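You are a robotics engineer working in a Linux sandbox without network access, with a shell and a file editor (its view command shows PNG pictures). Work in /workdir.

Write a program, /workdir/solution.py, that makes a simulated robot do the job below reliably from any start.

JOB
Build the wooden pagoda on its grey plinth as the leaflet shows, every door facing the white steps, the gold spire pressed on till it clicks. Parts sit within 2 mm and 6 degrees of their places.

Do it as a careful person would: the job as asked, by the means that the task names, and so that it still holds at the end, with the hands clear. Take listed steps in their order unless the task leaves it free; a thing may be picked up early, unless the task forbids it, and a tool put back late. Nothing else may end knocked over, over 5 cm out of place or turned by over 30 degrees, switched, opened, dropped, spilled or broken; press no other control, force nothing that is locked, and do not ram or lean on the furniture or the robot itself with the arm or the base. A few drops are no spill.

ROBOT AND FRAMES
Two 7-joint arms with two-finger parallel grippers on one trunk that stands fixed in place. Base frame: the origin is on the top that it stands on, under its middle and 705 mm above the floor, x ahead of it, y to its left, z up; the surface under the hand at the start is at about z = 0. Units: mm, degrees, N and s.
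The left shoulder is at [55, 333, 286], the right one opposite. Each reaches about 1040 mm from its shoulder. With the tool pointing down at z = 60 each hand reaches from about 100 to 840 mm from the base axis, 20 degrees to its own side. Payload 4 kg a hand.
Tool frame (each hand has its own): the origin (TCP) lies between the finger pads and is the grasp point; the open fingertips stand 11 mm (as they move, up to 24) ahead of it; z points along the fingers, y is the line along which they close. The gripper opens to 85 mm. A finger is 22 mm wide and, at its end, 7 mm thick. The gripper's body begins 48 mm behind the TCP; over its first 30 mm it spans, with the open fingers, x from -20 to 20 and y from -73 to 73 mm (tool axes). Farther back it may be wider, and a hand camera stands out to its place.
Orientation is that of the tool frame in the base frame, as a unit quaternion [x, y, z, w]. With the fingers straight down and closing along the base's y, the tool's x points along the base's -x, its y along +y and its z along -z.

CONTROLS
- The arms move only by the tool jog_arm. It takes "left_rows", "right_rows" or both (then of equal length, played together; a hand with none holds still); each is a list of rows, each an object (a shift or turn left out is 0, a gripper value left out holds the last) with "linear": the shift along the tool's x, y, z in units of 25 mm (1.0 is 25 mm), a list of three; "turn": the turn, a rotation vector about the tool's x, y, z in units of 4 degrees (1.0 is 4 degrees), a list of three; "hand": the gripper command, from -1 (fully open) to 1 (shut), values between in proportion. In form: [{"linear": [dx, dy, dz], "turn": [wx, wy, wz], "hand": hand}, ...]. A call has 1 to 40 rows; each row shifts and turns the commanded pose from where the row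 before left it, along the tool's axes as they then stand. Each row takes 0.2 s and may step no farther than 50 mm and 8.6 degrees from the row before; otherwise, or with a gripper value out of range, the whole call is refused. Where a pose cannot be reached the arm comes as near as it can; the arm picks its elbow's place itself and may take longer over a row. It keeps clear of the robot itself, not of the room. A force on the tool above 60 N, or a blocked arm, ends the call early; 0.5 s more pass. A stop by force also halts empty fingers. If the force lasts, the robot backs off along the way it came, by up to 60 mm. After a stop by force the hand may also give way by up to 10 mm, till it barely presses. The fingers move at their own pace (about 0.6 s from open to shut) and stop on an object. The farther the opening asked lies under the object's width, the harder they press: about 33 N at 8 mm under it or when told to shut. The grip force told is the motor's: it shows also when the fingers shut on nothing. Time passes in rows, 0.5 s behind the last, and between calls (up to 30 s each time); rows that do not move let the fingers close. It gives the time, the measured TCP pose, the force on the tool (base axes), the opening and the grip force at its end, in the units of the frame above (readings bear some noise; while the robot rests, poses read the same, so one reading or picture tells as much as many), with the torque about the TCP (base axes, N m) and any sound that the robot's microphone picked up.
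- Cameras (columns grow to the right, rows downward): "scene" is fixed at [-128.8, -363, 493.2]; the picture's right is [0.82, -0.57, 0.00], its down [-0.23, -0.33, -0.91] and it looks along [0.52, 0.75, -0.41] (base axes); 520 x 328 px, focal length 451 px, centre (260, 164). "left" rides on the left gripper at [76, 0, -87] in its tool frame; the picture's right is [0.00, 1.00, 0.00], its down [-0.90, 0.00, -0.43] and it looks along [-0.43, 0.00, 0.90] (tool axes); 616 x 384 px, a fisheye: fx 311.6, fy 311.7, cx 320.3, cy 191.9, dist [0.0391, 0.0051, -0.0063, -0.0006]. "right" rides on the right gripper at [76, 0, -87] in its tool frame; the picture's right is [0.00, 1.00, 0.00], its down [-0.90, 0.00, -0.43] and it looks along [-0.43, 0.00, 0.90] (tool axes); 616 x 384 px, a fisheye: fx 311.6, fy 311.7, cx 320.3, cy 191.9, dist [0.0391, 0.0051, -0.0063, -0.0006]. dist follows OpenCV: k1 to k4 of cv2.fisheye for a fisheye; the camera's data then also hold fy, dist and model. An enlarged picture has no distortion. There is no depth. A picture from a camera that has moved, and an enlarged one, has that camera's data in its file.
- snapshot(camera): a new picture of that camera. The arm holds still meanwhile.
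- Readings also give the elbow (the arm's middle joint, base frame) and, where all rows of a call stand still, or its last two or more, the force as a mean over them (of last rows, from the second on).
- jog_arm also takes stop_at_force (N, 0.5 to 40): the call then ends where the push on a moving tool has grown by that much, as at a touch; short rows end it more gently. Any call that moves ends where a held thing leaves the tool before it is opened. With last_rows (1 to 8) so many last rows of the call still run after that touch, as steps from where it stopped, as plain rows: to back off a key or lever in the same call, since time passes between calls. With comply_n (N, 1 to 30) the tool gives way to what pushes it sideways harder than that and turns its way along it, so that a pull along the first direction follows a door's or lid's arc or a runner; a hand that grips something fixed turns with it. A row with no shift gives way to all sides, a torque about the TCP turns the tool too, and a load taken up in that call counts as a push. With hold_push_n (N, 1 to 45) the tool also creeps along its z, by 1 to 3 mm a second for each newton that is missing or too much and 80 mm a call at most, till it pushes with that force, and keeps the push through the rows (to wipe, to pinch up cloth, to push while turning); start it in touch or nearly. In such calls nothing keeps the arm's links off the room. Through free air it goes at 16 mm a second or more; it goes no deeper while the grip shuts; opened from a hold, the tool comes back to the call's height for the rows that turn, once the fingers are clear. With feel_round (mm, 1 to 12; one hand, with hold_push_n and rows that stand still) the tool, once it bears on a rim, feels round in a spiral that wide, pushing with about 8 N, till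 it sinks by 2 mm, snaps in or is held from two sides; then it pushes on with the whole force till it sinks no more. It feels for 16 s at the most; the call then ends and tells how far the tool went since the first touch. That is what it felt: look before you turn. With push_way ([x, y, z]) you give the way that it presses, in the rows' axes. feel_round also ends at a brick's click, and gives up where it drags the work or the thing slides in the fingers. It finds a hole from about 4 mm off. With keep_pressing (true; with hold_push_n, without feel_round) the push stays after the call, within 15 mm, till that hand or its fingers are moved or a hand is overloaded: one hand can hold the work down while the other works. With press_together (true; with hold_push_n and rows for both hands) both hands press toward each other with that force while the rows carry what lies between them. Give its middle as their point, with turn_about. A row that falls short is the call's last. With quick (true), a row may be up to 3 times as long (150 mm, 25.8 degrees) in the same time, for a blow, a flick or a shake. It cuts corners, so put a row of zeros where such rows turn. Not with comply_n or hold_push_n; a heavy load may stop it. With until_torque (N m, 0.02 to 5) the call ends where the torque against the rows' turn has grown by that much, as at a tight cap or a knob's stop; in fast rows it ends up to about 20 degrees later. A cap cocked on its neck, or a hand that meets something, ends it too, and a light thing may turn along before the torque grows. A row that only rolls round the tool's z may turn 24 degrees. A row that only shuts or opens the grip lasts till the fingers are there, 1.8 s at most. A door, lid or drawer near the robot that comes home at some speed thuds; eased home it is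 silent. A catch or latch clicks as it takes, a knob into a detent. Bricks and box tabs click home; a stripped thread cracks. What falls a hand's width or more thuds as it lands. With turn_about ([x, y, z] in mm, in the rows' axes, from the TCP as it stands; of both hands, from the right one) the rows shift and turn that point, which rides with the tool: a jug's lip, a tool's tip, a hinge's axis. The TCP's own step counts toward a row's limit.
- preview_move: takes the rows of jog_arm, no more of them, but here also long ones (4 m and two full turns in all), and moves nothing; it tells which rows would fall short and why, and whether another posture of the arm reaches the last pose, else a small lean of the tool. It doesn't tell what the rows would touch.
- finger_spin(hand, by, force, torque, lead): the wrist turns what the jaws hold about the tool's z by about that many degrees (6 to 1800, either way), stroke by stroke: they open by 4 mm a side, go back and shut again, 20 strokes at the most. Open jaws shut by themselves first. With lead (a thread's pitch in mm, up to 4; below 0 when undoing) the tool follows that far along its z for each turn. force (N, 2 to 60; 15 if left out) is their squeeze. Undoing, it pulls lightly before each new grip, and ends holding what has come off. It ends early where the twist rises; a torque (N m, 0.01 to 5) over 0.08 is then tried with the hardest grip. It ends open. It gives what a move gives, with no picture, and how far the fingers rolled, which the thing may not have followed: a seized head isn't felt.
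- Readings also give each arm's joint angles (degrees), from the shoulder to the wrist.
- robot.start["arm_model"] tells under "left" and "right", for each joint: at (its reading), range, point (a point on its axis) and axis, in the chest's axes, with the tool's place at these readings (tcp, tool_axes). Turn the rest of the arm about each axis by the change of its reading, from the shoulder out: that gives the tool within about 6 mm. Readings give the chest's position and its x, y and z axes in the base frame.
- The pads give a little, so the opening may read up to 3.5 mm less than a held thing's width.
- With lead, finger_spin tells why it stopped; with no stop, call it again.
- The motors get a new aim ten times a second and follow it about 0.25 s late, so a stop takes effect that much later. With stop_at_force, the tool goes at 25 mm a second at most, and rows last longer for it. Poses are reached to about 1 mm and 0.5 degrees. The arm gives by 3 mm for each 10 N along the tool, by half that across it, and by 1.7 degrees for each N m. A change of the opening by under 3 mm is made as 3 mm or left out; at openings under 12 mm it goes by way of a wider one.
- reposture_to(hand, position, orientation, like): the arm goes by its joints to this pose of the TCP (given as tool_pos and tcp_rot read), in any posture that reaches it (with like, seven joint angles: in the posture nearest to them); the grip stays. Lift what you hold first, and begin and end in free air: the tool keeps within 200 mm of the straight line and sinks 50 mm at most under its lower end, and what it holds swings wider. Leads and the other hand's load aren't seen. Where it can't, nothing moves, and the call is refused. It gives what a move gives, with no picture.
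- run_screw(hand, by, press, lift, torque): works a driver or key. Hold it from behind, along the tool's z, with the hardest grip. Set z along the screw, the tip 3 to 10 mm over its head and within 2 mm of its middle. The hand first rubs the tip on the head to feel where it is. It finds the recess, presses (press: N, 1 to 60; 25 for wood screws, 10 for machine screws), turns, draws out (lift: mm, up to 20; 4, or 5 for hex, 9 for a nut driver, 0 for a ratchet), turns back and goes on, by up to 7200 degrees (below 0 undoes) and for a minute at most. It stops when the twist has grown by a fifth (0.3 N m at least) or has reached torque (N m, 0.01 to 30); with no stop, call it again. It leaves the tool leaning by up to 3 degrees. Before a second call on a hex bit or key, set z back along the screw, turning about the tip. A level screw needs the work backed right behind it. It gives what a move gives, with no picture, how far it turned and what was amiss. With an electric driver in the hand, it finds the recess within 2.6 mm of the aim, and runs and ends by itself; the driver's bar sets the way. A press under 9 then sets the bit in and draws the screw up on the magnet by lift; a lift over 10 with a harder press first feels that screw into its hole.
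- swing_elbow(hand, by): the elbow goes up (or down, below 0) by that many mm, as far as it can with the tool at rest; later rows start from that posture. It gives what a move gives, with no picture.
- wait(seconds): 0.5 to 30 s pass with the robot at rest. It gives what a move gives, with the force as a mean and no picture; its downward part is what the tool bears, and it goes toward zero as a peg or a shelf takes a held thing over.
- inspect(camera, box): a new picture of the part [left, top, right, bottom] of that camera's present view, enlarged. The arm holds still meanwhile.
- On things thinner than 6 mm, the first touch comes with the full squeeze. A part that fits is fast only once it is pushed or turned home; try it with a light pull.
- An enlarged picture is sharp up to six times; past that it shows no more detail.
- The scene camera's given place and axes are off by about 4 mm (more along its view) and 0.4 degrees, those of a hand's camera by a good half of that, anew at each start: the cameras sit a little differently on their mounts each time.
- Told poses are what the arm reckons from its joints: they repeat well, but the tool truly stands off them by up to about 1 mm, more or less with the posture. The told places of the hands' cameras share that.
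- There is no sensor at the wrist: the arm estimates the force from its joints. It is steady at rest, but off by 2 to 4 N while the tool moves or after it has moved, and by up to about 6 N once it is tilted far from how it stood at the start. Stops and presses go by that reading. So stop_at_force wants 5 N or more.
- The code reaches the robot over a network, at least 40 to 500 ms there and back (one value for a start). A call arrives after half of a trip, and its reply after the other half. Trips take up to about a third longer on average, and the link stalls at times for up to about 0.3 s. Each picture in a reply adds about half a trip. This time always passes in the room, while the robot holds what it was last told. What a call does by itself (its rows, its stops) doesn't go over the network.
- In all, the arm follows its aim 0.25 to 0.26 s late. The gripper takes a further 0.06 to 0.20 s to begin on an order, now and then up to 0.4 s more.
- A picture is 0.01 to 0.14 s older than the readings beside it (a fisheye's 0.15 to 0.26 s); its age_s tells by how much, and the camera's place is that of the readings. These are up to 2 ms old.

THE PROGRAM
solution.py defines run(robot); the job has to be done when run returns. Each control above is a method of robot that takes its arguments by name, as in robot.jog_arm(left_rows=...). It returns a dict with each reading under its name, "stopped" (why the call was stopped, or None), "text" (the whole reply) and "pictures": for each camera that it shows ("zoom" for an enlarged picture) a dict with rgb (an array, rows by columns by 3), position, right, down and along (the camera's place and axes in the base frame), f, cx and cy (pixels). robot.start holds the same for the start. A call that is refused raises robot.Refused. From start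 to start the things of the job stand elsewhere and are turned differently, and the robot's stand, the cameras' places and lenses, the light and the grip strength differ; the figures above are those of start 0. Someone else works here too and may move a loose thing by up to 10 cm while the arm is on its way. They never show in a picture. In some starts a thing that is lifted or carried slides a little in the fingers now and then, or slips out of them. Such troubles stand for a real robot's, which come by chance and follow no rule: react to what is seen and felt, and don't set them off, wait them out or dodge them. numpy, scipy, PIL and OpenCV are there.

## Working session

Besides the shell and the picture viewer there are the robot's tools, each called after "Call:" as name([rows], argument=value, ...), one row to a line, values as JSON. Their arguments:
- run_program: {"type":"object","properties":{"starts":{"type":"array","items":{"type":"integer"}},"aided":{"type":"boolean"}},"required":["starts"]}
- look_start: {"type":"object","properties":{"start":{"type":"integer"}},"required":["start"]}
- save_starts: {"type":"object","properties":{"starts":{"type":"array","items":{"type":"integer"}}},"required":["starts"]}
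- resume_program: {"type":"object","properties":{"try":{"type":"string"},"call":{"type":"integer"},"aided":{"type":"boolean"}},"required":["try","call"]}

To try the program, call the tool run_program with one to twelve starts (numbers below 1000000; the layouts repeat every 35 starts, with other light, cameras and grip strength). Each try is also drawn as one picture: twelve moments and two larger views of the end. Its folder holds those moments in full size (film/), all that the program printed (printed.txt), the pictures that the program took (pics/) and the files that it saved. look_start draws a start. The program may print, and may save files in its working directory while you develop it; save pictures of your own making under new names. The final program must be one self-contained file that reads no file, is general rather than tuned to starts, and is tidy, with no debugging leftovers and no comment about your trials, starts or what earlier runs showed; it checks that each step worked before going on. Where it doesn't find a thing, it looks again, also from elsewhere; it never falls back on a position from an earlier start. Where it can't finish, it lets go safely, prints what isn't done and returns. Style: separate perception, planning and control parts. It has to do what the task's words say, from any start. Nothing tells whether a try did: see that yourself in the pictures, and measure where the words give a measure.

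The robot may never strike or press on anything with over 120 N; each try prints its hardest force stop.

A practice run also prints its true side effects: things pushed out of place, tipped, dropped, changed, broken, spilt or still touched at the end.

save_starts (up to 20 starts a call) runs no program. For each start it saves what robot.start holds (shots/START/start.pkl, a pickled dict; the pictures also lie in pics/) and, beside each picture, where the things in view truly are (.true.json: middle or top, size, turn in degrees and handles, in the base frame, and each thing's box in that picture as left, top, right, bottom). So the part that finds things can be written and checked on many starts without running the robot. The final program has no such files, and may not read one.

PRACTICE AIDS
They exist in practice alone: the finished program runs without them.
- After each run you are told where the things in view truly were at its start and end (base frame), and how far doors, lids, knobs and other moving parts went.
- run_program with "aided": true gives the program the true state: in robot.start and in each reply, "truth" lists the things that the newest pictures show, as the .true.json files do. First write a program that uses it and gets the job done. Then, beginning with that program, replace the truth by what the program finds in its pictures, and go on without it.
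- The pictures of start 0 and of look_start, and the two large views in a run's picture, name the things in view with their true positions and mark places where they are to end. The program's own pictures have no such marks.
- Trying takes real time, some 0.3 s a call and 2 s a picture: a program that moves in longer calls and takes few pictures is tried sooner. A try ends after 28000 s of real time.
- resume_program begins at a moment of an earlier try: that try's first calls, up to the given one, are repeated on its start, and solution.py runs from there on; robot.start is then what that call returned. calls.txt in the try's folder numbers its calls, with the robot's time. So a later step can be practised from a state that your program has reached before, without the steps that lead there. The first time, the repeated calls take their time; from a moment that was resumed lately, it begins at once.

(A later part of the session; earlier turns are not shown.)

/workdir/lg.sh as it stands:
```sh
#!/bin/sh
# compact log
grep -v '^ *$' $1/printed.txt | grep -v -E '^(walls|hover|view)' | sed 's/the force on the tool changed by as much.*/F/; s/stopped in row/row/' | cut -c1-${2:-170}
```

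Call:
run_program(starts=[2,30,3,4,5,6])

```text
start 2: the program ran to its end; ended at 198 s after 104 calls; force stops 0; side effects: none; picture: runs/017_start2/film.png
truly, at the start (base frame, mm): pagoda plinth middle [203.0, 488.0, 17.0], turned -162.0 degrees; large pagoda storey middle [190.0, 712.0, 28.0], turned -14.0 degrees; large pagoda roof middle [280.0, 826.0, 24.0], turned -88.0 degrees; medium pagoda storey middle [199.0, 337.0, 28.0], turned -176.0 degrees; medium pagoda roof middle [296.0, 290.0, 24.0], turned -97.0 degrees; small pagoda storey middle [193.0, 253.0, 28.0], turned -108.0 degrees; small pagoda roof middle [289.0, 695.0, 24.0], turned -86.0 degrees; pagoda spire middle [182.0, 808.0, 26.0], turned -94.0 degrees; yellow stacking ring middle [450.0, 125.0, 61.0], turned -90.0 degrees; orange stacking ring middle [450.0, 125.0, 43.0], turned -90.0 degrees; shape sorter lid middle [413.0, -65.0, 89.0], turned to -0.0 degrees (shut 0.0, open 115.0); red stacking ring middle [450.0, 125.0, 25.0], turned -90.0 degrees; ring stacker middle [450.0, 125.0, 72.0], turned -90.0 degrees; shape sorter box middle [415.0, -65.0, 43.0], turned -90.0 degrees; green stacking ring middle [315.0, 135.0, 9.0], turned -90.0 degrees; red cube block middle [280.0, 10.0, 16.0], turned -90.0 degrees
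truly, at the end (base frame, mm): pagoda plinth middle [204.0, 486.0, 17.0], turned -162.0 degrees; large pagoda storey middle [205.0, 482.0, 46.0], turned -162.0 degrees; large pagoda roof middle [206.0, 482.0, 76.0], turned -72.0 degrees; medium pagoda storey middle [206.0, 482.0, 106.0], turned -162.0 degrees; medium pagoda roof middle [296.0, 290.0, 24.0], turned -97.0 degrees; small pagoda storey middle [193.0, 253.0, 28.0], turned -108.0 degrees; small pagoda roof middle [289.0, 695.0, 24.0], turned -86.0 degrees; pagoda spire middle [182.0, 808.0, 26.0], turned -94.0 degrees; wooden play tray middle [252.0, 293.0, 7.0], turned -94.0 degrees; leaflet middle [525.0, 431.0, 133.0], turned -83.0 degrees; wooden play tray middle [243.0, 764.0, 7.0], turned -94.0 degrees; left birch drawer middle [31.0, 294.0, -114.0], slid to 0.0 (shut 0.0, open 304.0); green stacking ring middle [315.0, 135.0, 9.0], turned -90.0 degrees; blue stacking ring middle [235.0, 80.0, 9.0], turned -90.0 degrees; teal fish ball middle [428.0, 834.0, 52.0], turned -90.0 degrees; yellow stacking ring middle [450.0, 125.0, 61.0], turned -90.0 degrees
truly, parts that move: shape sorter lid turns from 0 (shut) to 115 (open) degrees: -0 at the start, -0 to -0 on the way, -0 at the end; left birch drawer slides from 0 (shut) to 304 (open) mm: 0 at the start, 0 to 0 on the way, 0 at the end
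there is no clear way for the right arm.
plan medium roof left lean -7
Setback: there is no clear way for the right arm.
plan medium roof left lean -7
Setback: there is no clear way for the right arm.
plan medium roof left lean -7
Setback: there is no clear way for the right arm.
plan medium roof left lean -7
Setback: there is no clear way for the right arm.
plan medium roof left lean -7
Setback: there is no clear way for the right arm.
SETBACK there is no clear way for the right arm
cpu 31

start 30: the program ran to its end; ended at 423 s after 277 calls; force stops 0; side effects: none; picture: runs/017_start30/film.png
truly, at the start (base frame, mm): pagoda plinth middle [226.0, 483.0, 17.0], turned -1.0 degrees; large pagoda storey middle [182.0, 702.0, 28.0], turned -7.0 degrees; large pagoda roof middle [257.0, 826.0, 24.0], turned -81.0 degrees; medium pagoda storey middle [183.0, 328.0, 28.0], turned -168.0 degrees; medium pagoda roof middle [285.0, 296.0, 24.0], turned -89.0 degrees; small pagoda storey middle [189.0, 245.0, 28.0], turned -100.0 degrees; small pagoda roof middle [282.0, 697.0, 24.0], turned -79.0 degrees; pagoda spire middle [163.0, 796.0, 26.0], turned -87.0 degrees; shape sorter lid middle [413.0, -65.0, 89.0], turned to -0.0 degrees (shut 0.0, open 115.0); yellow stacking ring middle [450.0, 125.0, 61.0], turned -90.0 degrees; orange stacking ring middle [450.0, 125.0, 43.0], turned -90.0 degrees; shape sorter box middle [415.0, -65.0, 43.0], turned -90.0 degrees; red stacking ring middle [450.0, 125.0, 25.0], turned -90.0 degrees; red cube block middle [280.0, 10.0, 16.0], turned -90.0 degrees; ring stacker middle [450.0, 125.0, 72.0], turned -90.0 degrees; green stacking ring middle [315.0, 135.0, 9.0], turned -90.0 degrees
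truly, at the end (base frame, mm): pagoda plinth middle [226.0, 483.0, 17.0], turned -1.0 degrees; large pagoda storey middle [226.0, 488.0, 46.0], turned -1.0 degrees; large pagoda roof middle [227.0, 488.0, 76.0], turned -91.0 degrees; medium pagoda storey middle [227.0, 488.0, 106.0], turned -1.0 degrees; medium pagoda roof middle [227.0, 488.0, 136.0], turned -91.0 degrees; small pagoda storey middle [228.0, 489.0, 166.0], turned -1.0 degrees; small pagoda roof middle [228.0, 488.0, 196.0], turned 179.0 degrees; pagoda spire middle [228.0, 488.0, 226.0], turned -143.0 degrees
truly, parts that move: shape sorter lid turns from 0 (shut) to 115 (open) degrees: -0 at the start, -0 to -0 on the way, -0 at the end; left birch drawer slides from 0 (shut) to 304 (open) mm: 0 at the start, 0 to 0 on the way, 0 at the end
9 v0.73] change [-0. -0.  0.] [ 0.1 -0.  -0. ]
hover error [-0.43  0.88 12.27]
  reply 410.5 None stopped in row 11 (left hand): the force on the tool changed by as much as was asked; the commanded pose now lies on the row's line, as far along as the tool got
lowered spire [0.1  0.77 1.87] stopped in row 11 (left hand):
  reply 414.5 snap None
located spire [[229.3 489.  208.3] y-59.3 t0.3 c0.90 a0.96 v1.00] change [ 0.5 -0.6  0.9]
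SEATED spire [0.6 0.2 2.8] 31.4
The pagoda is built.
cpu 44

start 3: the program ran to its end; ended at 436 s after 290 calls; force stops 0; side effects: none; picture: runs/017_start3/film.png
truly, at the start (base frame, mm): pagoda plinth middle [226.0, 309.0, 17.0], turned -66.0 degrees; large pagoda storey middle [227.0, 585.0, 28.0], turned -17.0 degrees; large pagoda roof middle [324.0, 693.0, 24.0], turned -91.0 degrees; medium pagoda storey middle [237.0, 165.0, 28.0], turned -172.0 degrees; medium pagoda roof middle [337.0, 125.0, 24.0], turned -93.0 degrees; small pagoda storey middle [237.0, 81.0, 28.0], turned -104.0 degrees; small pagoda roof middle [325.0, 562.0, 24.0], turned -89.0 degrees; pagoda spire middle [226.0, 681.0, 26.0], turned -97.0 degrees; yellow stacking ring middle [500.0, -25.0, 61.0], turned -90.0 degrees; orange stacking ring middle [500.0, -25.0, 43.0], turned -90.0 degrees; wooden play tray middle [284.0, 633.0, 7.0], turned -97.0 degrees; green stacking ring middle [365.0, -15.0, 9.0], turned -90.0 degrees; red stacking ring middle [500.0, -25.0, 25.0], turned -90.0 degrees; ring stacker middle [500.0, -25.0, 72.0], turned -90.0 degrees; wooden play tray middle [293.0, 125.0, 7.0], turned -90.0 degrees; blue stacking ring middle [285.0, -70.0, 9.0], turned -90.0 degrees
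truly, at the end (base frame, mm): pagoda plinth middle [226.0, 309.0, 17.0], turned -66.0 degrees; large pagoda storey middle [230.0, 312.0, 46.0], turned -66.0 degrees; large pagoda roof middle [230.0, 312.0, 76.0], turned -66.0 degrees; medium pagoda storey middle [230.0, 312.0, 106.0], turned -66.0 degrees; medium pagoda roof middle [230.0, 311.0, 136.0], turned -66.0 degrees; small pagoda storey middle [231.0, 311.0, 166.0], turned -66.0 degrees; small pagoda roof middle [231.0, 311.0, 196.0], turned -66.0 degrees; pagoda spire middle [231.0, 311.0, 226.0], turned -161.0 degrees
truly, parts that move: top grey drawer slides from 0 (shut) to 296 (open) mm: 0 at the start, 0 to 0 on the way, 0 at the end; middle grey drawer slides from 0 (shut) to 296 (open) mm: 0 at the start, 0 to 0 on the way, 0 at the end; left birch drawer slides from 0 (shut) to 304 (open) mm: 0 at the start, 0 to 0 on the way, 0 at the end; shape sorter lid turns from 0 (shut) to 115 (open) degrees: -0 at the start, -0 to -0 on the way, -0 at the end
ed pose now lies on the row's line, as far along as the tool got
lowered spire [-0.37 -0.71  2.71] stopped in row 9 (left hand): 
  reply 428.2 snap stopped in row 9 (left hand): the force on the tool changed by as much as was asked; the commanded pose now lies on the row's line, as far along as the tool got
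pressed 16 [ 0.12 -0.42  2.  ] 10.8
located spire [[231.7 311.4 207.8] y-66.8 t0.9 c0.92 a0.96 v1.00] change [1.2 0.3 1.6]
SEATED spire [ 1.3 -0.1  3.6] -1.2
The pagoda is built.
cpu 75

start 4: the program ran to its end; ended at 301 s after 197 calls; force stops 0; side effects: none; picture: runs/017_start4/film.png
truly, at the start (base frame, mm): pagoda plinth middle [376.0, 478.0, 17.0], turned 0.0 degrees; large pagoda storey middle [243.0, 655.0, 28.0], turned -10.0 degrees; large pagoda roof middle [325.0, 775.0, 24.0], turned -84.0 degrees; medium pagoda storey middle [240.0, 271.0, 28.0], turned -156.0 degrees; medium pagoda roof middle [347.0, 261.0, 24.0], turned -77.0 degrees; small pagoda storey middle [264.0, 190.0, 28.0], turned -88.0 degrees; small pagoda roof middle [343.0, 645.0, 24.0], turned -82.0 degrees; pagoda spire middle [229.0, 750.0, 26.0], turned -90.0 degrees; yellow stacking ring middle [500.0, 75.0, 61.0], turned -90.0 degrees; orange stacking ring middle [500.0, 75.0, 43.0], turned -90.0 degrees; wooden play tray middle [293.0, 710.0, 7.0], turned -90.0 degrees; red stacking ring middle [500.0, 75.0, 25.0], turned -90.0 degrees; ring stacker middle [500.0, 75.0, 72.0], turned -90.0 degrees; shape sorter lid middle [463.0, -115.0, 89.0], turned to -0.0 degrees (shut 0.0, open 115.0); green stacking ring middle [365.0, 85.0, 9.0], turned -90.0 degrees; red cube block middle [330.0, -40.0, 16.0], turned -90.0 degrees
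truly, at the end (base frame, mm): pagoda plinth middle [376.0, 478.0, 17.0], turned 0.0 degrees; large pagoda storey middle [377.0, 483.0, 46.0], turned 0.0 degrees; large pagoda roof middle [377.0, 483.0, 76.0], turned -90.0 degrees; medium pagoda storey middle [377.0, 483.0, 106.0], turned 0.0 degrees; medium pagoda roof middle [377.0, 483.0, 136.0], turned -90.0 degrees; small pagoda storey middle [378.0, 483.0, 166.0], turned -1.0 degrees; small pagoda roof middle [378.0, 483.0, 196.0], turned -91.0 degrees; pagoda spire middle [378.0, 483.0, 226.0], turned -118.0 degrees
truly, parts that move: shape sorter lid turns from 0 (shut) to 115 (open) degrees: -0 at the start, -0 to -0 on the way, -0 at the end; top grey drawer slides from 0 (shut) to 296 (open) mm: 0 at the start, 0 to 0 on the way, 0 at the end; middle grey drawer slides from 0 (shut) to 296 (open) mm: 0 at the start, 0 to 0 on the way, 0 at the end; left birch drawer slides from 0 (shut) to 304 (open) mm: 0 at the start, 0 to 0 on the way, 0 at the end
 y-30.8 t0.3 c0.98 a0.98 v0.73] change [ 0.1  0.  -0.2] [-0.  0.  0.]
hover error [ 0.57 -0.94 11.96]
  reply 294.0 snap stopped in row 11 (left hand): the force on the tool changed by as much as was asked; the commanded pose now lies on the row's line, as far along as the tool got
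lowered spire [ 0.38 -0.35  1.77] stopped in row 11 (left hand):
located spire [[378.3 483.7 207.7] y-30.3 t0.6 c0.94 a0.96 v1.00] change [0.1 0.7 0.8]
SEATED spire [0.4 0.4 2.5] -29.6
The pagoda is built.
cpu 38

start 5: the program ran to its end; ended at 366 s after 230 calls; force stops 0; side effects: none; picture: runs/017_start5/film.png
truly, at the start (base frame, mm): pagoda plinth middle [236.0, 397.0, 17.0], turned 123.0 degrees; large pagoda storey middle [246.0, 588.0, 28.0], turned -8.0 degrees; large pagoda roof middle [325.0, 710.0, 24.0], turned -82.0 degrees; medium pagoda storey middle [235.0, 221.0, 28.0], turned -168.0 degrees; medium pagoda roof middle [338.0, 189.0, 24.0], turned -89.0 degrees; small pagoda storey middle [242.0, 137.0, 28.0], turned -100.0 degrees; small pagoda roof middle [346.0, 581.0, 24.0], turned -80.0 degrees; pagoda spire middle [230.0, 683.0, 26.0], turned -88.0 degrees; yellow stacking ring middle [500.0, 25.0, 61.0], turned -90.0 degrees; shape sorter lid middle [463.0, -165.0, 89.0], turned to -0.0 degrees (shut 0.0, open 115.0); orange stacking ring middle [500.0, 25.0, 43.0], turned -90.0 degrees; green stacking ring middle [365.0, 35.0, 9.0], turned -90.0 degrees; red stacking ring middle [500.0, 25.0, 25.0], turned -90.0 degrees; red cube block middle [330.0, -90.0, 16.0], turned -90.0 degrees; blue stacking ring middle [285.0, -20.0, 9.0], turned -90.0 degrees; ring stacker middle [500.0, 25.0, 72.0], turned -90.0 degrees
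truly, at the end (base frame, mm): pagoda plinth middle [236.0, 397.0, 17.0], turned 123.0 degrees; large pagoda storey middle [232.0, 395.0, 46.0], turned 123.0 degrees; large pagoda roof middle [232.0, 395.0, 76.0], turned -58.0 degrees; medium pagoda storey middle [232.0, 396.0, 106.0], turned 122.0 degrees; medium pagoda roof middle [233.0, 396.0, 136.0], turned -58.0 degrees; small pagoda storey middle [233.0, 396.0, 166.0], turned 122.0 degrees; small pagoda roof middle [233.0, 396.0, 196.0], turned -58.0 degrees; pagoda spire middle [233.0, 396.0, 226.0], turned -113.0 degrees
truly, parts that move: shape sorter lid turns from 0 (shut) to 115 (open) degrees: -0 at the start, -0 to -0 on the way, -0 at the end
2] change [ 0.  -0.  -0.1] [ 0.1 -0.  -0. ]
hover error [-1.02 -0.17 11.58]
  reply 353.5 None stopped in row 11 (left hand): the force on the tool changed by as much as was asked; the commanded pose now lies on the row's line, as far along as the tool got
lowered spire [0.78 0.53 2.38] stopped in row 11 (left hand):
  reply 357.6 snap None
located spire [[234.2 396.2 208. ] y-27.5 t0.6 c0.97 a0.97 v1.00] change [-0.  -1.   0.3]
SEATED spire [ 0.8 -0.5  2.7] 29.8
The pagoda is built.
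cpu 42

start 6: the program ran to its end; ended at 362 s after 209 calls; force stops 0; side effects: none; picture: runs/017_start6/film.png
truly, at the start (base frame, mm): pagoda plinth middle [323.0, -86.0, 17.0], turned 89.0 degrees; large pagoda storey middle [229.0, 195.0, 28.0], turned -15.0 degrees; large pagoda roof middle [321.0, 308.0, 24.0], turned -89.0 degrees; medium pagoda storey middle [253.0, -230.0, 28.0], turned -174.0 degrees; medium pagoda roof middle [351.0, -274.0, 24.0], turned -95.0 degrees; small pagoda storey middle [249.0, -314.0, 28.0], turned -106.0 degrees; small pagoda roof middle [328.0, 177.0, 24.0], turned -87.0 degrees; pagoda spire middle [223.0, 291.0, 26.0], turned -95.0 degrees; leaflet middle [603.0, -118.0, 133.0], turned -84.0 degrees; teal fish ball middle [478.0, 284.0, 52.0], turned -90.0 degrees; green and orange spiky ball middle [579.0, 269.0, 59.0], turned 11.0 degrees; pink and blue spiky ball middle [535.0, 369.0, 59.0], turned 13.0 degrees; wooden play tray middle [307.0, -272.0, 7.0], turned -92.0 degrees; clear scalloped dish middle [531.0, 308.0, 15.0], turned -90.0 degrees; grey plush raccoon middle [719.0, 226.0, 90.0]; yellow stacking ring middle [500.0, -425.0, 61.0], turned -90.0 degrees
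truly, at the end (base frame, mm): pagoda plinth middle [323.0, -86.0, 17.0], turned 89.0 degrees; large pagoda storey middle [319.0, -86.0, 46.0], turned 89.0 degrees; large pagoda roof middle [319.0, -86.0, 76.0], turned -91.0 degrees; medium pagoda storey middle [320.0, -86.0, 106.0], turned 89.0 degrees; medium pagoda roof middle [320.0, -86.0, 136.0], turned -91.0 degrees; small pagoda storey middle [320.0, -87.0, 166.0], turned 89.0 degrees; small pagoda roof middle [320.0, -87.0, 196.0], turned 179.0 degrees; pagoda spire middle [320.0, -87.0, 226.0], turned -156.0 degrees; curtain middle [532.0, 544.0, 681.0], its own corners [[800.0, 584.0, 9.0], [304.0, 438.0, 9.0], [340.0, 454.0, 1655.0], [793.0, 585.0, 1655.0]], 2% lying open
ded pose now lies on the row's line, as far along as the tool got
lowered spire [0.9  0.71 2.19] stopped in row 12 (right hand)
  reply 354.9 snap stopped in row 10 (right hand): the force on the tool changed by as much as was asked; the commanded pose now lies on the row's line, as far along as the tool got
pressed 16 [1.21 1.09 1.19] 10.8
located spire [[321.  -87.6 208.1] y-61.0 t0.3 c0.95 a0.96 v1.00] change [-0.6 -1.3  1.1]
SEATED spire [ 0.6 -0.2  2.3] 29.7
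The pagoda is built.
cpu 47
```

```bash
cd /workdir; for s in 30 3 4 5 6; do echo "== $s"; grep -E '^(hover|lowered|felt|SEATED|Setback|plan|pressed|aside|first|second|confirm)' runs/017_start$s/printed.txt | sed 's/stopped in.*//; s/hover error/h/; s/ storey/S/; s/ roof/R/; s/lowered [a-zA-Z]*/l/; s/SEATED [a-zA-Z]*/S/' | tr '\n' ' ' | sed 's/plan /\n/g' | tr -s ' ' | cut -c1-330; echo; done; ./lg.sh runs/017_start2 | sed -n '/plan medium storey/,$p' | head -20
```

```text
== 30

largeS left lean -14 Setback: the largeS is not between the fingers. 
largeS left lean -14 h [-0.99 0.69 11.15] l [-1.2 0.64 -0.56] S [-0.5 0.6 -1.4] 0.1 
largeR left lean -7 h [-0.33 0.49 12.2 ] l [-0.33 0.28 1.1 ] S [-0.5 -0. 0.3] 0.1 
mediumS left lean -28 Setback: the mediumS is not between the fingers. 
mediumS left lean -35 Setback: the mediumS is not between the fingers. 
mediumS right lean 0 aside mediumS [181. 330. 5.] -138 0 
mediumS left lean -35 h [-0.41 0.17 11.78] l [-0.55 -0.54 0.58] S [-0.4 -0.3 -0.6] 0.3 
mediumR left lean -7 h [ 0.18 0.91 11.31] l [ 0.48 -0. -0.19] S [ 0.7 -0.2 -0.5] -0.0 Setback: the door of the smallS was not seen. 
smallS left lean -28 Setback: the smallS is not between the fingers. 
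smallS left lean -21 h [-0.82 0.78 11.94] l [ 0.48 0.19 -0.16] S [ 0.5 -0.4 -1.1] -0.3 
smallR left lean 0 h [-0.01 0.82 11.63] l [-0.02 0.22 -0.67] S [ 0. -0.2 -0.9] 0.1 
spire left lean 0 h [-0.43 0.88 12.27] l [0.1 0.77 1.87] S [0.6 0.2 2.8] 31.4 

== 3

largeS left lean -21 Setback: the fingers met something on their way to the largeS. 
largeS left lean -28 first fit largeS [[246.1 596.8 3.9] y-14.6 t0.9 c0.17 a0.48 v0.91] second fit largeS [[235.8 556.3 4.2] y-14.9 t0.0 c0.80 a1.00 v1.00] 
largeS left lean -28 h [-1. 0.04 12.41] l [-0.4 0.25 0.68] S [ 0.1 0.3 -0. ] 0.1 
largeR left lean -14 h [ 0.75 -1.22 12.4 ] l [-0.6 -0.41 1.21] S [-1.1 -0.6 0.9] -0.1 Setback: the door of the mediumS was not seen. Setback: the door of the mediumS was not seen. 
mediumS right lean 0 h [-0.07 -0.33 10.43] l [ 0.17 0.53 -0.77] S [-0.5 -0.5 -0. ] -0.1 
mediumR right lean 0 h [ 0.33 0.83 10.74] l [-0.23 0.5 -0.97] h [ 0.54 -0.15 10.49] l [ 0.54 0.25 -0.61] S [-0.3 -1. -1.8] 0.0 
smallS right lean 0 Setback: the smallS slipped out of the fingers. confirm smallS [[225. 114.4 3.5] y69.4 t1.0 c0.74 a0.99 v1.00] 
smallS right lean 0 h [ 1.9 0.84 12.04] l [-0.11 -0.1 -1.26] S [-1. -1.4 -2. ] 0.0 
smallR left lean 0 h [-0.05 -0.9 12.28] l [-0.15 -0.45 0.67] S [0.3 0.2 0.3] -0.0 
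spire left lean 0 h [-1.26 -0.23 12.3 ] l [-0.37 -0.71 2.71] pressed 16 [ 0.12 -0.42 2. ] 10.8 S [ 1.3 -0.1 3.6] -1.2 

== 4

largeS left lean 0 h [ 0.56 -0.14 11.63] l [ 0.26 -0.74 -0.47] S [ 0.1 -0.5 -1.2] -0.2 
largeR left lean 0 h [-0.07 -0.09 11.72] l [-0.42 -0.23 0.32] S [-0.3 0.3 0.1] -0.3 
mediumS left lean -21 h [ 0.19 -0.37 12.52] l [-0.3 -0.88 0.51] S [-0.7 -0. -0.8] -0.1 
mediumR left lean 0 h [-0.38 -1.16 11.56] l [-0. 0.14 0.07] S [ 0. 0.6 -0.6] 0.3 
smallS left lean -7 h [ 0.21 -0.63 11.39] l [ 0.31 -0.53 6.89] felt [ 1.6 1.57 -0.01] S [ 0.7 -1.5 -0.7] -0.1 
smallR left lean 0 h [ 0.37 -1.06 12.1 ] l [ 0.33 0.03 -0.01] S [ 0.1 0.5 -0. ] 0.1 
spire left lean 0 h [ 0.57 -0.94 11.96] l [ 0.38 -0.35 1.77] S [0.4 0.4 2.5] -29.6 

== 5

largeS left lean -14 h [-0.71 0.09 12.31] l [-0.78 0.23 0.2 ] S [-0.2 -0.1 -0.9] 0.1 
largeR left lean -14 h [-0.15 0.47 11.89] l [-0.1 -0.04 0.91] S [ 0.4 -0.1 0.2] 0.0 Setback: the door of the mediumS was not seen. 
mediumS right lean -21 Setback: the mediumS is not between the fingers. 
mediumS right lean -14 h [ 1.08 0.3 11.8 ] l [-0.66 0.04 -0.2 ] S [-1.2 -0.4 -1.1] -0.1 
mediumR left lean -7 h [-0.17 -0.24 12.26] l [0.31 0.47 0.05] S [ 0.8 -0.2 -0.7] -0.3 
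smallS left lean 0 h [-0.98 -0.11 12.23] l [-0.14 -0.15 -0.47] S [ 0.3 0.4 -0.7] -0.0 
smallR left lean 0 h [-0.41 0.15 12.18] l [-0.58 0.27 0.08] S [ 0.1 0.2 -0.1] 0.3 
spire left lean 0 h [-1.02 -0.17 11.58] l [0.78 0.53 2.38] S [ 0.8 -0.5 2.7] 29.8 

== 6

largeS right lean 0 h [ 0.28 0.57 12.6 ] l [ 0.37 0.36 -0.7 ] S [ 0.2 0.3 -1.3] -0.1 
largeR right lean 0 h [ 1.32 1.33 12.23] l [0.34 0.38 0.63] S [-0.4 -0.7 0.2] 0.0 
mediumS left lean 0 h [-0.31 -0.75 12.81] l [-0.6 -0.46 0.91] S [-0.1 0.1 0.3] -0.4 
mediumR right lean 0 h [ 1.1 1.52 11.84] l [0.86 0.56 0.04] S [ 0.1 -0.5 -0.4] 0.1 
smallS left lean 0 h [-0.13 -0.64 12.27] l [ 0.1 -0.18 0.37] S [-0.4 0.4 -1.1] 0.4 
smallR left lean 0 h [-0.26 0.12 12.65] l [-0.06 -0.55 0.54] S [-0.1 0. -0.1] 0.1 
spire right lean 0 h [ 0.69 0.62 11.39] l [0.9 0.71 2.19] pressed 16 [1.21 1.09 1.19] 10.8 S [ 0.6 -0.2 2.3] 29.7 

plan medium storey left lean -28
located medium storey [[198.4 336.3   4.1] y-176.3 t0.1 c0.66 a1.00 v1.00] change [-0.3  2.   0.2]
before closing [[198.5 336.2   4.8] y-176.3 t0.0 c0.30 a1.00 v1.00] change [ 0.1 -0.1  0.7] tool off [ 0.2 -1.1 -0.9]
Setback: the medium storey is not between the fingers.
plan medium storey right lean -28
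located medium storey [[199.3 337.4   4.8] y-176.1 t0.1 c0.97 a1.00 v1.00] change [0.9 1.1 0.7]
before closing [[198.7 337.4   5. ] y-176.1 t0.1 c0.96 a1.00 v1.00] change [-0.6  0.   0.1] tool off [-0.4  0.6  0. ]
held medium storey [[198.7 338.1  34.8] y-176.0 t1.5 c0.97 a1.00 v0.80] change [ 0.7  0.2 -0.1] [-0.1  1.5 -0.3]
located large roof [[205.7 482.   57.1] y-161.9 t0.2 c1.00 a1.00 v0.87] change [-0.1  1.2  0.4]
held medium storey [[205.  418.6 119.9] y-162.2 t1.3 c0.97 a0.96 v0.84] change [-1.  -0.   2.7] [ 0.1  1.2 -0.2]
held medium storey [[205.5 482.1 103.9] y-161.6 t0.3 c0.97 a0.99 v0.84] change [ 0.4 -0.1 -0.5] [ 0.3 -0.1  0. ]
  reply 193.7 None row 13 (right hand): F
lowered medium storey [ 0.13 -0.32  0.87] row 13 (right hand)
located medium storey [[205.8 482.   84. ] y-162.1 t0.3 c0.96 a1.00 v1.00] change [-0.1  0.3  0.1]
SEATED medium storey [ 0. -0.  1.] -0.2
plan medium roof left lean -7
Setback: there is no clear way for the right arm.
plan medium roof left lean -7
Setback: there is no clear way for the right arm.
plan medium roof left lean -7
```

```bash
cd /workdir && wc -l src/*.py && cat src/e_plan.py
```

```text
   83 src/a_geometry.py
  180 src/b_shapes.py
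   72 src/c0_picture.py
   93 src/c1_fit.py
  206 src/c2_find.py
   86 src/d_kinematics.py
  263 src/e_plan.py
  115 src/f_arm.py
   50 src/g_move.py
  191 src/g_scout.py
  272 src/h_build.py
 1611 total


@dataclass
class Load:
    """A part in the fingers and its pose in the tool frame."""
    part: Part
    grip: np.ndarray

    @property
    def lean(self):
        return 180 - tilt_of(self.grip)

    def tool_for(self, T):
        return T @ inverse(self.grip)


def hand_spheres(opening, load=None):
    """Centres in the tool frame and radii of spheres round the hand, its camera and its load."""
    tip, half = fingertip(opening), opening / 2
    spheres = [(x, s * (half + 6), tip - back, 6) for x in (-5, 5) for s in (-1, 1) for back in (6, 18, 30)]
    spheres += [(0, s * y, z, r) for s in (-1, 1) for y, z, r in ((half + 14, tip - 52, 19), (52, -68, 22))]
    spheres += [(0, 0, z, 43) for z in (-90, -135, -180, -225, -270)] + [(80, y, -100, 25) for y in (-15, 15)]
    if load:
        spheres += [(*point, 1) for point in apply(load.grip, load.part.shell)]
    return np.array(spheres)[:, :3], np.array(spheres)[:, 3]


def arm_spheres(kinematics, q, opening, load=None):
    """Centres (n, m, 3) and radii (m) of spheres round an arm, from its upper arm outward."""
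    points, tools = kinematics.forward(q)
    shares = np.linspace(0.25, 1, 5)[:, None]
    links = [points[:, None, a] * (1 - shares) + points[:, None, b] * shares for a, b in ((1, 3), (3, 5))]
    centres, radii = hand_spheres(opening, load)
    hand = centres @ tools[:, :3, :3].transpose(0, 2, 1) + tools[:, None, :3, 3]
    return np.concatenate([*links, hand], 1), np.concatenate([np.full(5, 52), np.full(5, 47), radii])


class Room:
    """Where the parts are, and how much space one arm has while the other rests."""

    def __init__(self, arms):
        self.arms = arms
        self.places = {}                # poses of the resting parts
        self.traces = {}                # where the lost parts were last
        self.spots = {}                 # level places on which the parts have stood
        self.tried = []                 # tool poses that led to nothing
        self.ground = np.empty((0, 2))  # outline of the area that the kit takes up
        self.headroom = TRAY_RIM        # height under which the hands do not cross it

    def note(self, part, T):
        self.places[part] = T
        self.traces.pop(part, None)
        points = np.vstack([self.ground, apply(T, part.corners)[:, :2]])
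        self.ground = points[ConvexHull(points).vertices]

    def bodies(self, without=()):
        return [(part.solids + part.extras, T) for part, T in self.places.items() if part not in without]

    def crossing_height(self):
        return max([self.headroom, *(apply(T, part.corners)[:, 2].max() for part, T in self.traces.items())])

    def _off_parts(self, centres, radii, without):
        gaps = np.full(centres.shape[:2], 99.0)
        for solids, T in self.bodies(without):
            local = apply(inverse(T), centres)
            near = np.linalg.norm(local, axis=-1) - radii < 130
            for solid in solids:
                gaps[near] = np.minimum(gaps[near], solid.distance(local[near]) - np.broadcast_to(radii, near.shape)[near])
        return gaps.min(1)

    def _off_robot(self, arm, centres, radii):
        other = next(one for one in self.arms if one is not arm)
        posts = [(*one.base[:2], z, 52) for one in self.arms for z in range(0, 350, 40)]
        posts = np.array(posts + [(0, 0, z, 50) for z in range(0, 1100, 50)])
        others, sizes = arm_spheres(other.kinematics, other.resting, OPEN)
        others, sizes = np.vstack([posts[:, :3], others[0]]), np.concatenate([posts[:, 3], sizes])
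        gaps = cdist(centres[:, 2:].reshape(-1, 3), others).reshape(len(centres), -1, len(others)) - sizes
        return (gaps.min(2) - radii[2:]).min(1)

    def _off_surroundings(self, centres, radii):
        """Unknown things stand round the kit, so the arms keep inside a funnel over it."""
        if not len(self.ground):
            return np.full(len(centres), 99.0)
        planes = ConvexHull(self.ground).equations
        outside = (centres[..., :2] @ planes[:, :2].T + planes[:, 2]).max(-1)
        height = centres[..., 2]
        over_slope = np.maximum((height - 1.8 * (outside - 45)) / 2.06, height - 280)
        sides = [arm.base[1] for arm in self.arms]
        left, right = max(self.ground[:, 1].max() + 65, max(sides) + 85), min(self.ground[:, 1].min() - 65, min(sides) - 85)
        walls = [left - centres[..., 1], centres[..., 1] - right, max(self.ground[:, 0].max() + 240, 620) - centres[..., 0]]
        return (np.minimum.reduce([over_slope, *walls]) - radii)[:, 2:].min(1)

    def clearance(self, arm, q, opening, load=None, without=(), floor=-np.inf):
        """The least gap, for each posture, between the arm and all that it must not touch.

        Only the fingertips and the load may go under the trays' rims, and nothing under the floor.
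        """
        centres, radii = arm_spheres(arm.kinematics, np.nan_to_num(q), opening, load)
        floors = np.where(radii > 6, max(floor, TRAY_RIM), floor)
        return np.minimum.reduce([self._off_parts(centres, radii, without), self._off_robot(arm, centres, radii) - 10,
                                  self._off_surroundings(centres, radii), (centres[..., 2] - radii - floors).min(1)])

    def strain(self, arm, tools, opening, load=None, without=()):
        """A cost for each tool pose that grows near obstacles, joint limits and failures; infinite beyond."""
        q = arm.kinematics.solve(tools)
        slack = np.minimum(arm.kinematics.slack(q), np.nan_to_num(np.minimum(q[:, 3] - 18, WRIST_ROLL - np.abs(q[:, 6]))))
        cost = np.full(len(q), np.inf)
        usable = slack > 2
        if usable.any():
            gaps = self.clearance(arm, q[usable], opening, load, without)
            cost[usable] = (np.where(gaps > -3, 4 * ramp(gaps, 20, 0) ** 2 + 40 * ramp(gaps, 0, -3), np.inf)
                            + 4 * ramp(slack[usable], 12, 2) ** 2 + np.abs(q[usable, 6]) / 180)
        for T in self.tried:
            change = tools - T
            cost += 6 * ramp(np.linalg.norm(change[:, :3, 3], axis=1) / 80 + np.linalg.norm(change[:, :3, :3], axis=(1, 2)), 1, 0)
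        return cost


def raised(tools, height):
    tools = np.array(tools)
    tools[..., 2, 3] += height
    return tools


def drawn_back(tool, distance):
    """The tool moved as nearly upward as it can go without crossing its closing line."""
    return shifted(tool, distance * unit(UP - tool[2, 1] * tool[:3, 1]))


def line(A, B, step, turn=7.0):
    """Tool poses from A to B in even steps, without A."""
    shift, rotation = B[:3, 3] - A[:3, 3], turn_between(A, B)
    count = int(np.ceil(max(np.linalg.norm(shift) / step, np.linalg.norm(rotation) / turn, 1e-6)))
    return [pose(A[:3, 3] + shift * k / count, A[:3, :3] @ turned(rotation * k / count)) for k in range(1, count + 1)]


def plan_route(room, arm, goal, posture=None):
    """The lowest clear way to the goal: how far to rise, postures to swing through, how far to sink; or None."""
    kinematics = arm.kinematics
    posture = kinematics.solve(goal)[0] if posture is None else posture
    margin = min(20, room.clearance(arm, np.array([arm.joints, posture]), arm.opening, arm.load).min() - 2)
    best = (min(0, margin - 3), None)
    heights = sorted(itertools.product(range(0, 481, 30), repeat=2), key=lambda pair: (max(pair), sum(pair)))
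    for up, down in dict.fromkeys((max(0, a - arm.tool[2, 3]), max(0, b - goal[2, 3])) for a, b in heights):
        first = kinematics.solve(line(arm.tool, raised(arm.tool, up), 15), arm.joints[2]) if up else arm.joints[None]
        last = kinematics.solve(line(goal, raised(goal, down), 15)) if down else posture[None]
        bends = [q[-1, 3] for q, height in ((first, up), (last, down)) if height]
        if min(kinematics.slack(first).min() if up else 1, kinematics.slack(last).min()) < 1 or min(bends, default=90) < 15:
            continue
        sweep = np.abs(last[-1] - first[-1])
        across = np.linspace(first[-1], last[-1], int(sweep[:6].max()) + 20)
        gap = min(room.clearance(arm, np.vstack([first, last]), arm.opening, arm.load).min(),
                  room.clearance(arm, across, arm.opening, arm.load, floor=room.crossing_height()).min())
        if gap > best[0]:
            best = (gap, (up, np.linspace(first[-1], last[-1], int(sweep[:6].max() / 75) + 2)[1:], down))
        if gap >= margin:
            break
    return best[1]


@functools.cache
def grips_on(part, steepest):
    """Ways to hold a part between two walls: its poses in the tool frame, and their costs."""
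    low, high = part.grip_span
    leans = [lean for lean in (0, 7, 14, 21, 28, 35, 42, 49, 56, 70, 90, 115, 135, 180)
             if lean <= (MOUNTING_LEAN if part.kind == "roof" else steepest)]
    grips, costs = [], []
    for yaw, lean in itertools.product(range(0, 360, part.period or 30), {*leans, *(-lean for lean in leans)}):
        axes = tool_axes(yaw, lean)
        if abs(lean) <= MOUNTING_LEAN:
            depth = min((high - low) / 2, 11)
            bearing = low - depth * axes[2, 2] + 9 * abs(axes[2, 0])
        else:
            bearing, depth = (19, 6) if part.kind == "storey" else (9, 0.5)
        grips.append(inverse(pose(UP * bearing - axes[:, 2] * (fingertip(part.grip_width) - depth), axes)))
        costs.append(abs(lean) / (5 if part.kind == "storey" else 3))
    return np.array(grips), np.array(costs)


def seats_like(part, T):
    """All poses that count as the same place for the part."""
    return [T] if part.kind == "storey" else [T @ upright((0, 0, 0), yaw) for yaw in range(0, 360, part.period or 30)]


def station_costs(room, arm, part, poses, grips):
    """The cost (poses, grips) of taking or leaving the part in each pose with each grip."""
    tools = np.array(poses)[:, None] @ np.linalg.inv(grips)
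    tips = np.vstack([pad.corners for pad in pads(part.grip_width)])
    lowest = (tools[..., 2, :3] @ tips.T).min(-1) + tools[..., 2, 3] - np.array([[part.foot(T)] for T in poses])
    lean = np.degrees(np.arccos(np.clip(-tools[..., 2, 2], -1, 1)))
    cost = np.where((lowest > 0.5) & (lean < 62) & (np.abs(tools[..., 2, 1]) < 0.65), lean / 25, np.inf)
    usable = np.isfinite(cost)
    if usable.any():
        cost[usable] += (room.strain(arm, tools[usable], part.grip_width + GRIP_PLAY, without=[part])
                         + room.strain(arm, raised(tools[usable], LOOK_HEIGHT), OPEN, without=[part]))
    return cost


def plan_transfer(room, part, steepest, goals, extra=0.0):
    """The arm and grip that take the part most easily to one of the goals; or (None, None)."""
    grips, costs = grips_on(part, steepest)
    best = (np.inf, None, None)
    for arm in room.arms:
        cost = costs + station_costs(room, arm, part, [room.places[part]], grips)[0]
        usable = np.isfinite(cost)
        if usable.any() and len(goals):
            cost[usable] += (station_costs(room, arm, part, goals, grips[usable]) + np.reshape(extra, (-1, 1))).min(0)
            best = min(best, (cost.min(), arm, Load(part, grips[cost.argmin()])), key=lambda plan: plan[0])
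    return best[1:]


def plan_goal(room, arm, goals, extra=0.0):
    """The goal at which the arm can leave its load most easily; or None."""
    if len(goals):
        cost = station_costs(room, arm, arm.load.part, goals, arm.load.grip[None])[:, 0] + extra
        if np.isfinite(cost.min()):
            return goals[cost.argmin()]
    return None


def plan_stopovers(room, part, now, seats):
    """Free places where the part can be left for a new grip, and their costs."""
    goals, extra = [], []
    for owner, spot in room.spots.items():
        gaps = [np.linalg.norm((T - spot)[:2, 3]) - 0.6 * (other.width + part.width)
                for other, T in room.places.items() if other is not part]
        if owner.width >= part.width and min(gaps, default=1) > (-12 if owner is part else 0):
            for yaw, tip in itertools.product(range(0, 360, 30), (0, 90) if tilt_of(now) > 110 and part.kind != "roof" else (0,)):
                goals.append(spot @ upright((0, 0, 0), yaw) @ set_in_line(part, lying(part, tip, floor=0), 999 * UP, 0 * UP))
                overhangs = part.period and yaw % 90 and owner.width < 1.3 * part.width
                extra.append(np.linalg.norm((spot - now)[:2, 3]) / 100 + (8 if overhangs else 0) + tip)
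    if not goals:
        return goals, np.zeros(0)
    grips, costs = grips_on(part, MOUNTING_LEAN)
    onward = [(station_costs(room, arm, part, goals, grips) + station_costs(room, arm, part, seats, grips).min(0) + costs).min(1)
              for arm in room.arms]
    return goals, extra + np.minimum(np.min(onward, 0), 40)


def in_view(room, arm, tool, points, without=()):
    """Which points the hand's camera would see from this tool pose."""
    shown = arm.lens.inside(arm.pixels(points, tool), 12)
    return shown & ~hidden(apply(tool, arm.eye), points, arm.covers(tool) + room.bodies(without), 2.0)


def views_of(point, distance):
    """Tool poses that have the point in the picture, from many sides."""
    spots = [(10, 0), (-15, 0), (-15, 0.5), (-15, -0.5), (45, 0.55), (45, -0.55)]
    return np.array([pose(point, tool_axes(yaw, lean)) @ pose((-x, -side * (distance + 87), -distance))
                     for yaw in range(0, 360, 30) for lean in (0, 18, -18) for x, side in spots])


def plan_view(room, arms, tools, worth):
    """The arm and tool pose with the most `worth(arm, tool)` for the least cost; or (None, None)."""
    best = (-np.inf, None, None)
    for arm in arms:
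        cost = room.strain(arm, tools, arm.opening, arm.load)
        cost += np.nan_to_num(np.abs(arm.kinematics.solve(tools) - arm.joints).max(1)) / 60
        for i in np.flatnonzero(np.isfinite(cost)):
            value = worth(arm, tools[i])
            if value > 0:
                best = max(best, (20 * value - cost[i], arm, tools[i]), key=lambda view: view[0])
    return best[1:]
```

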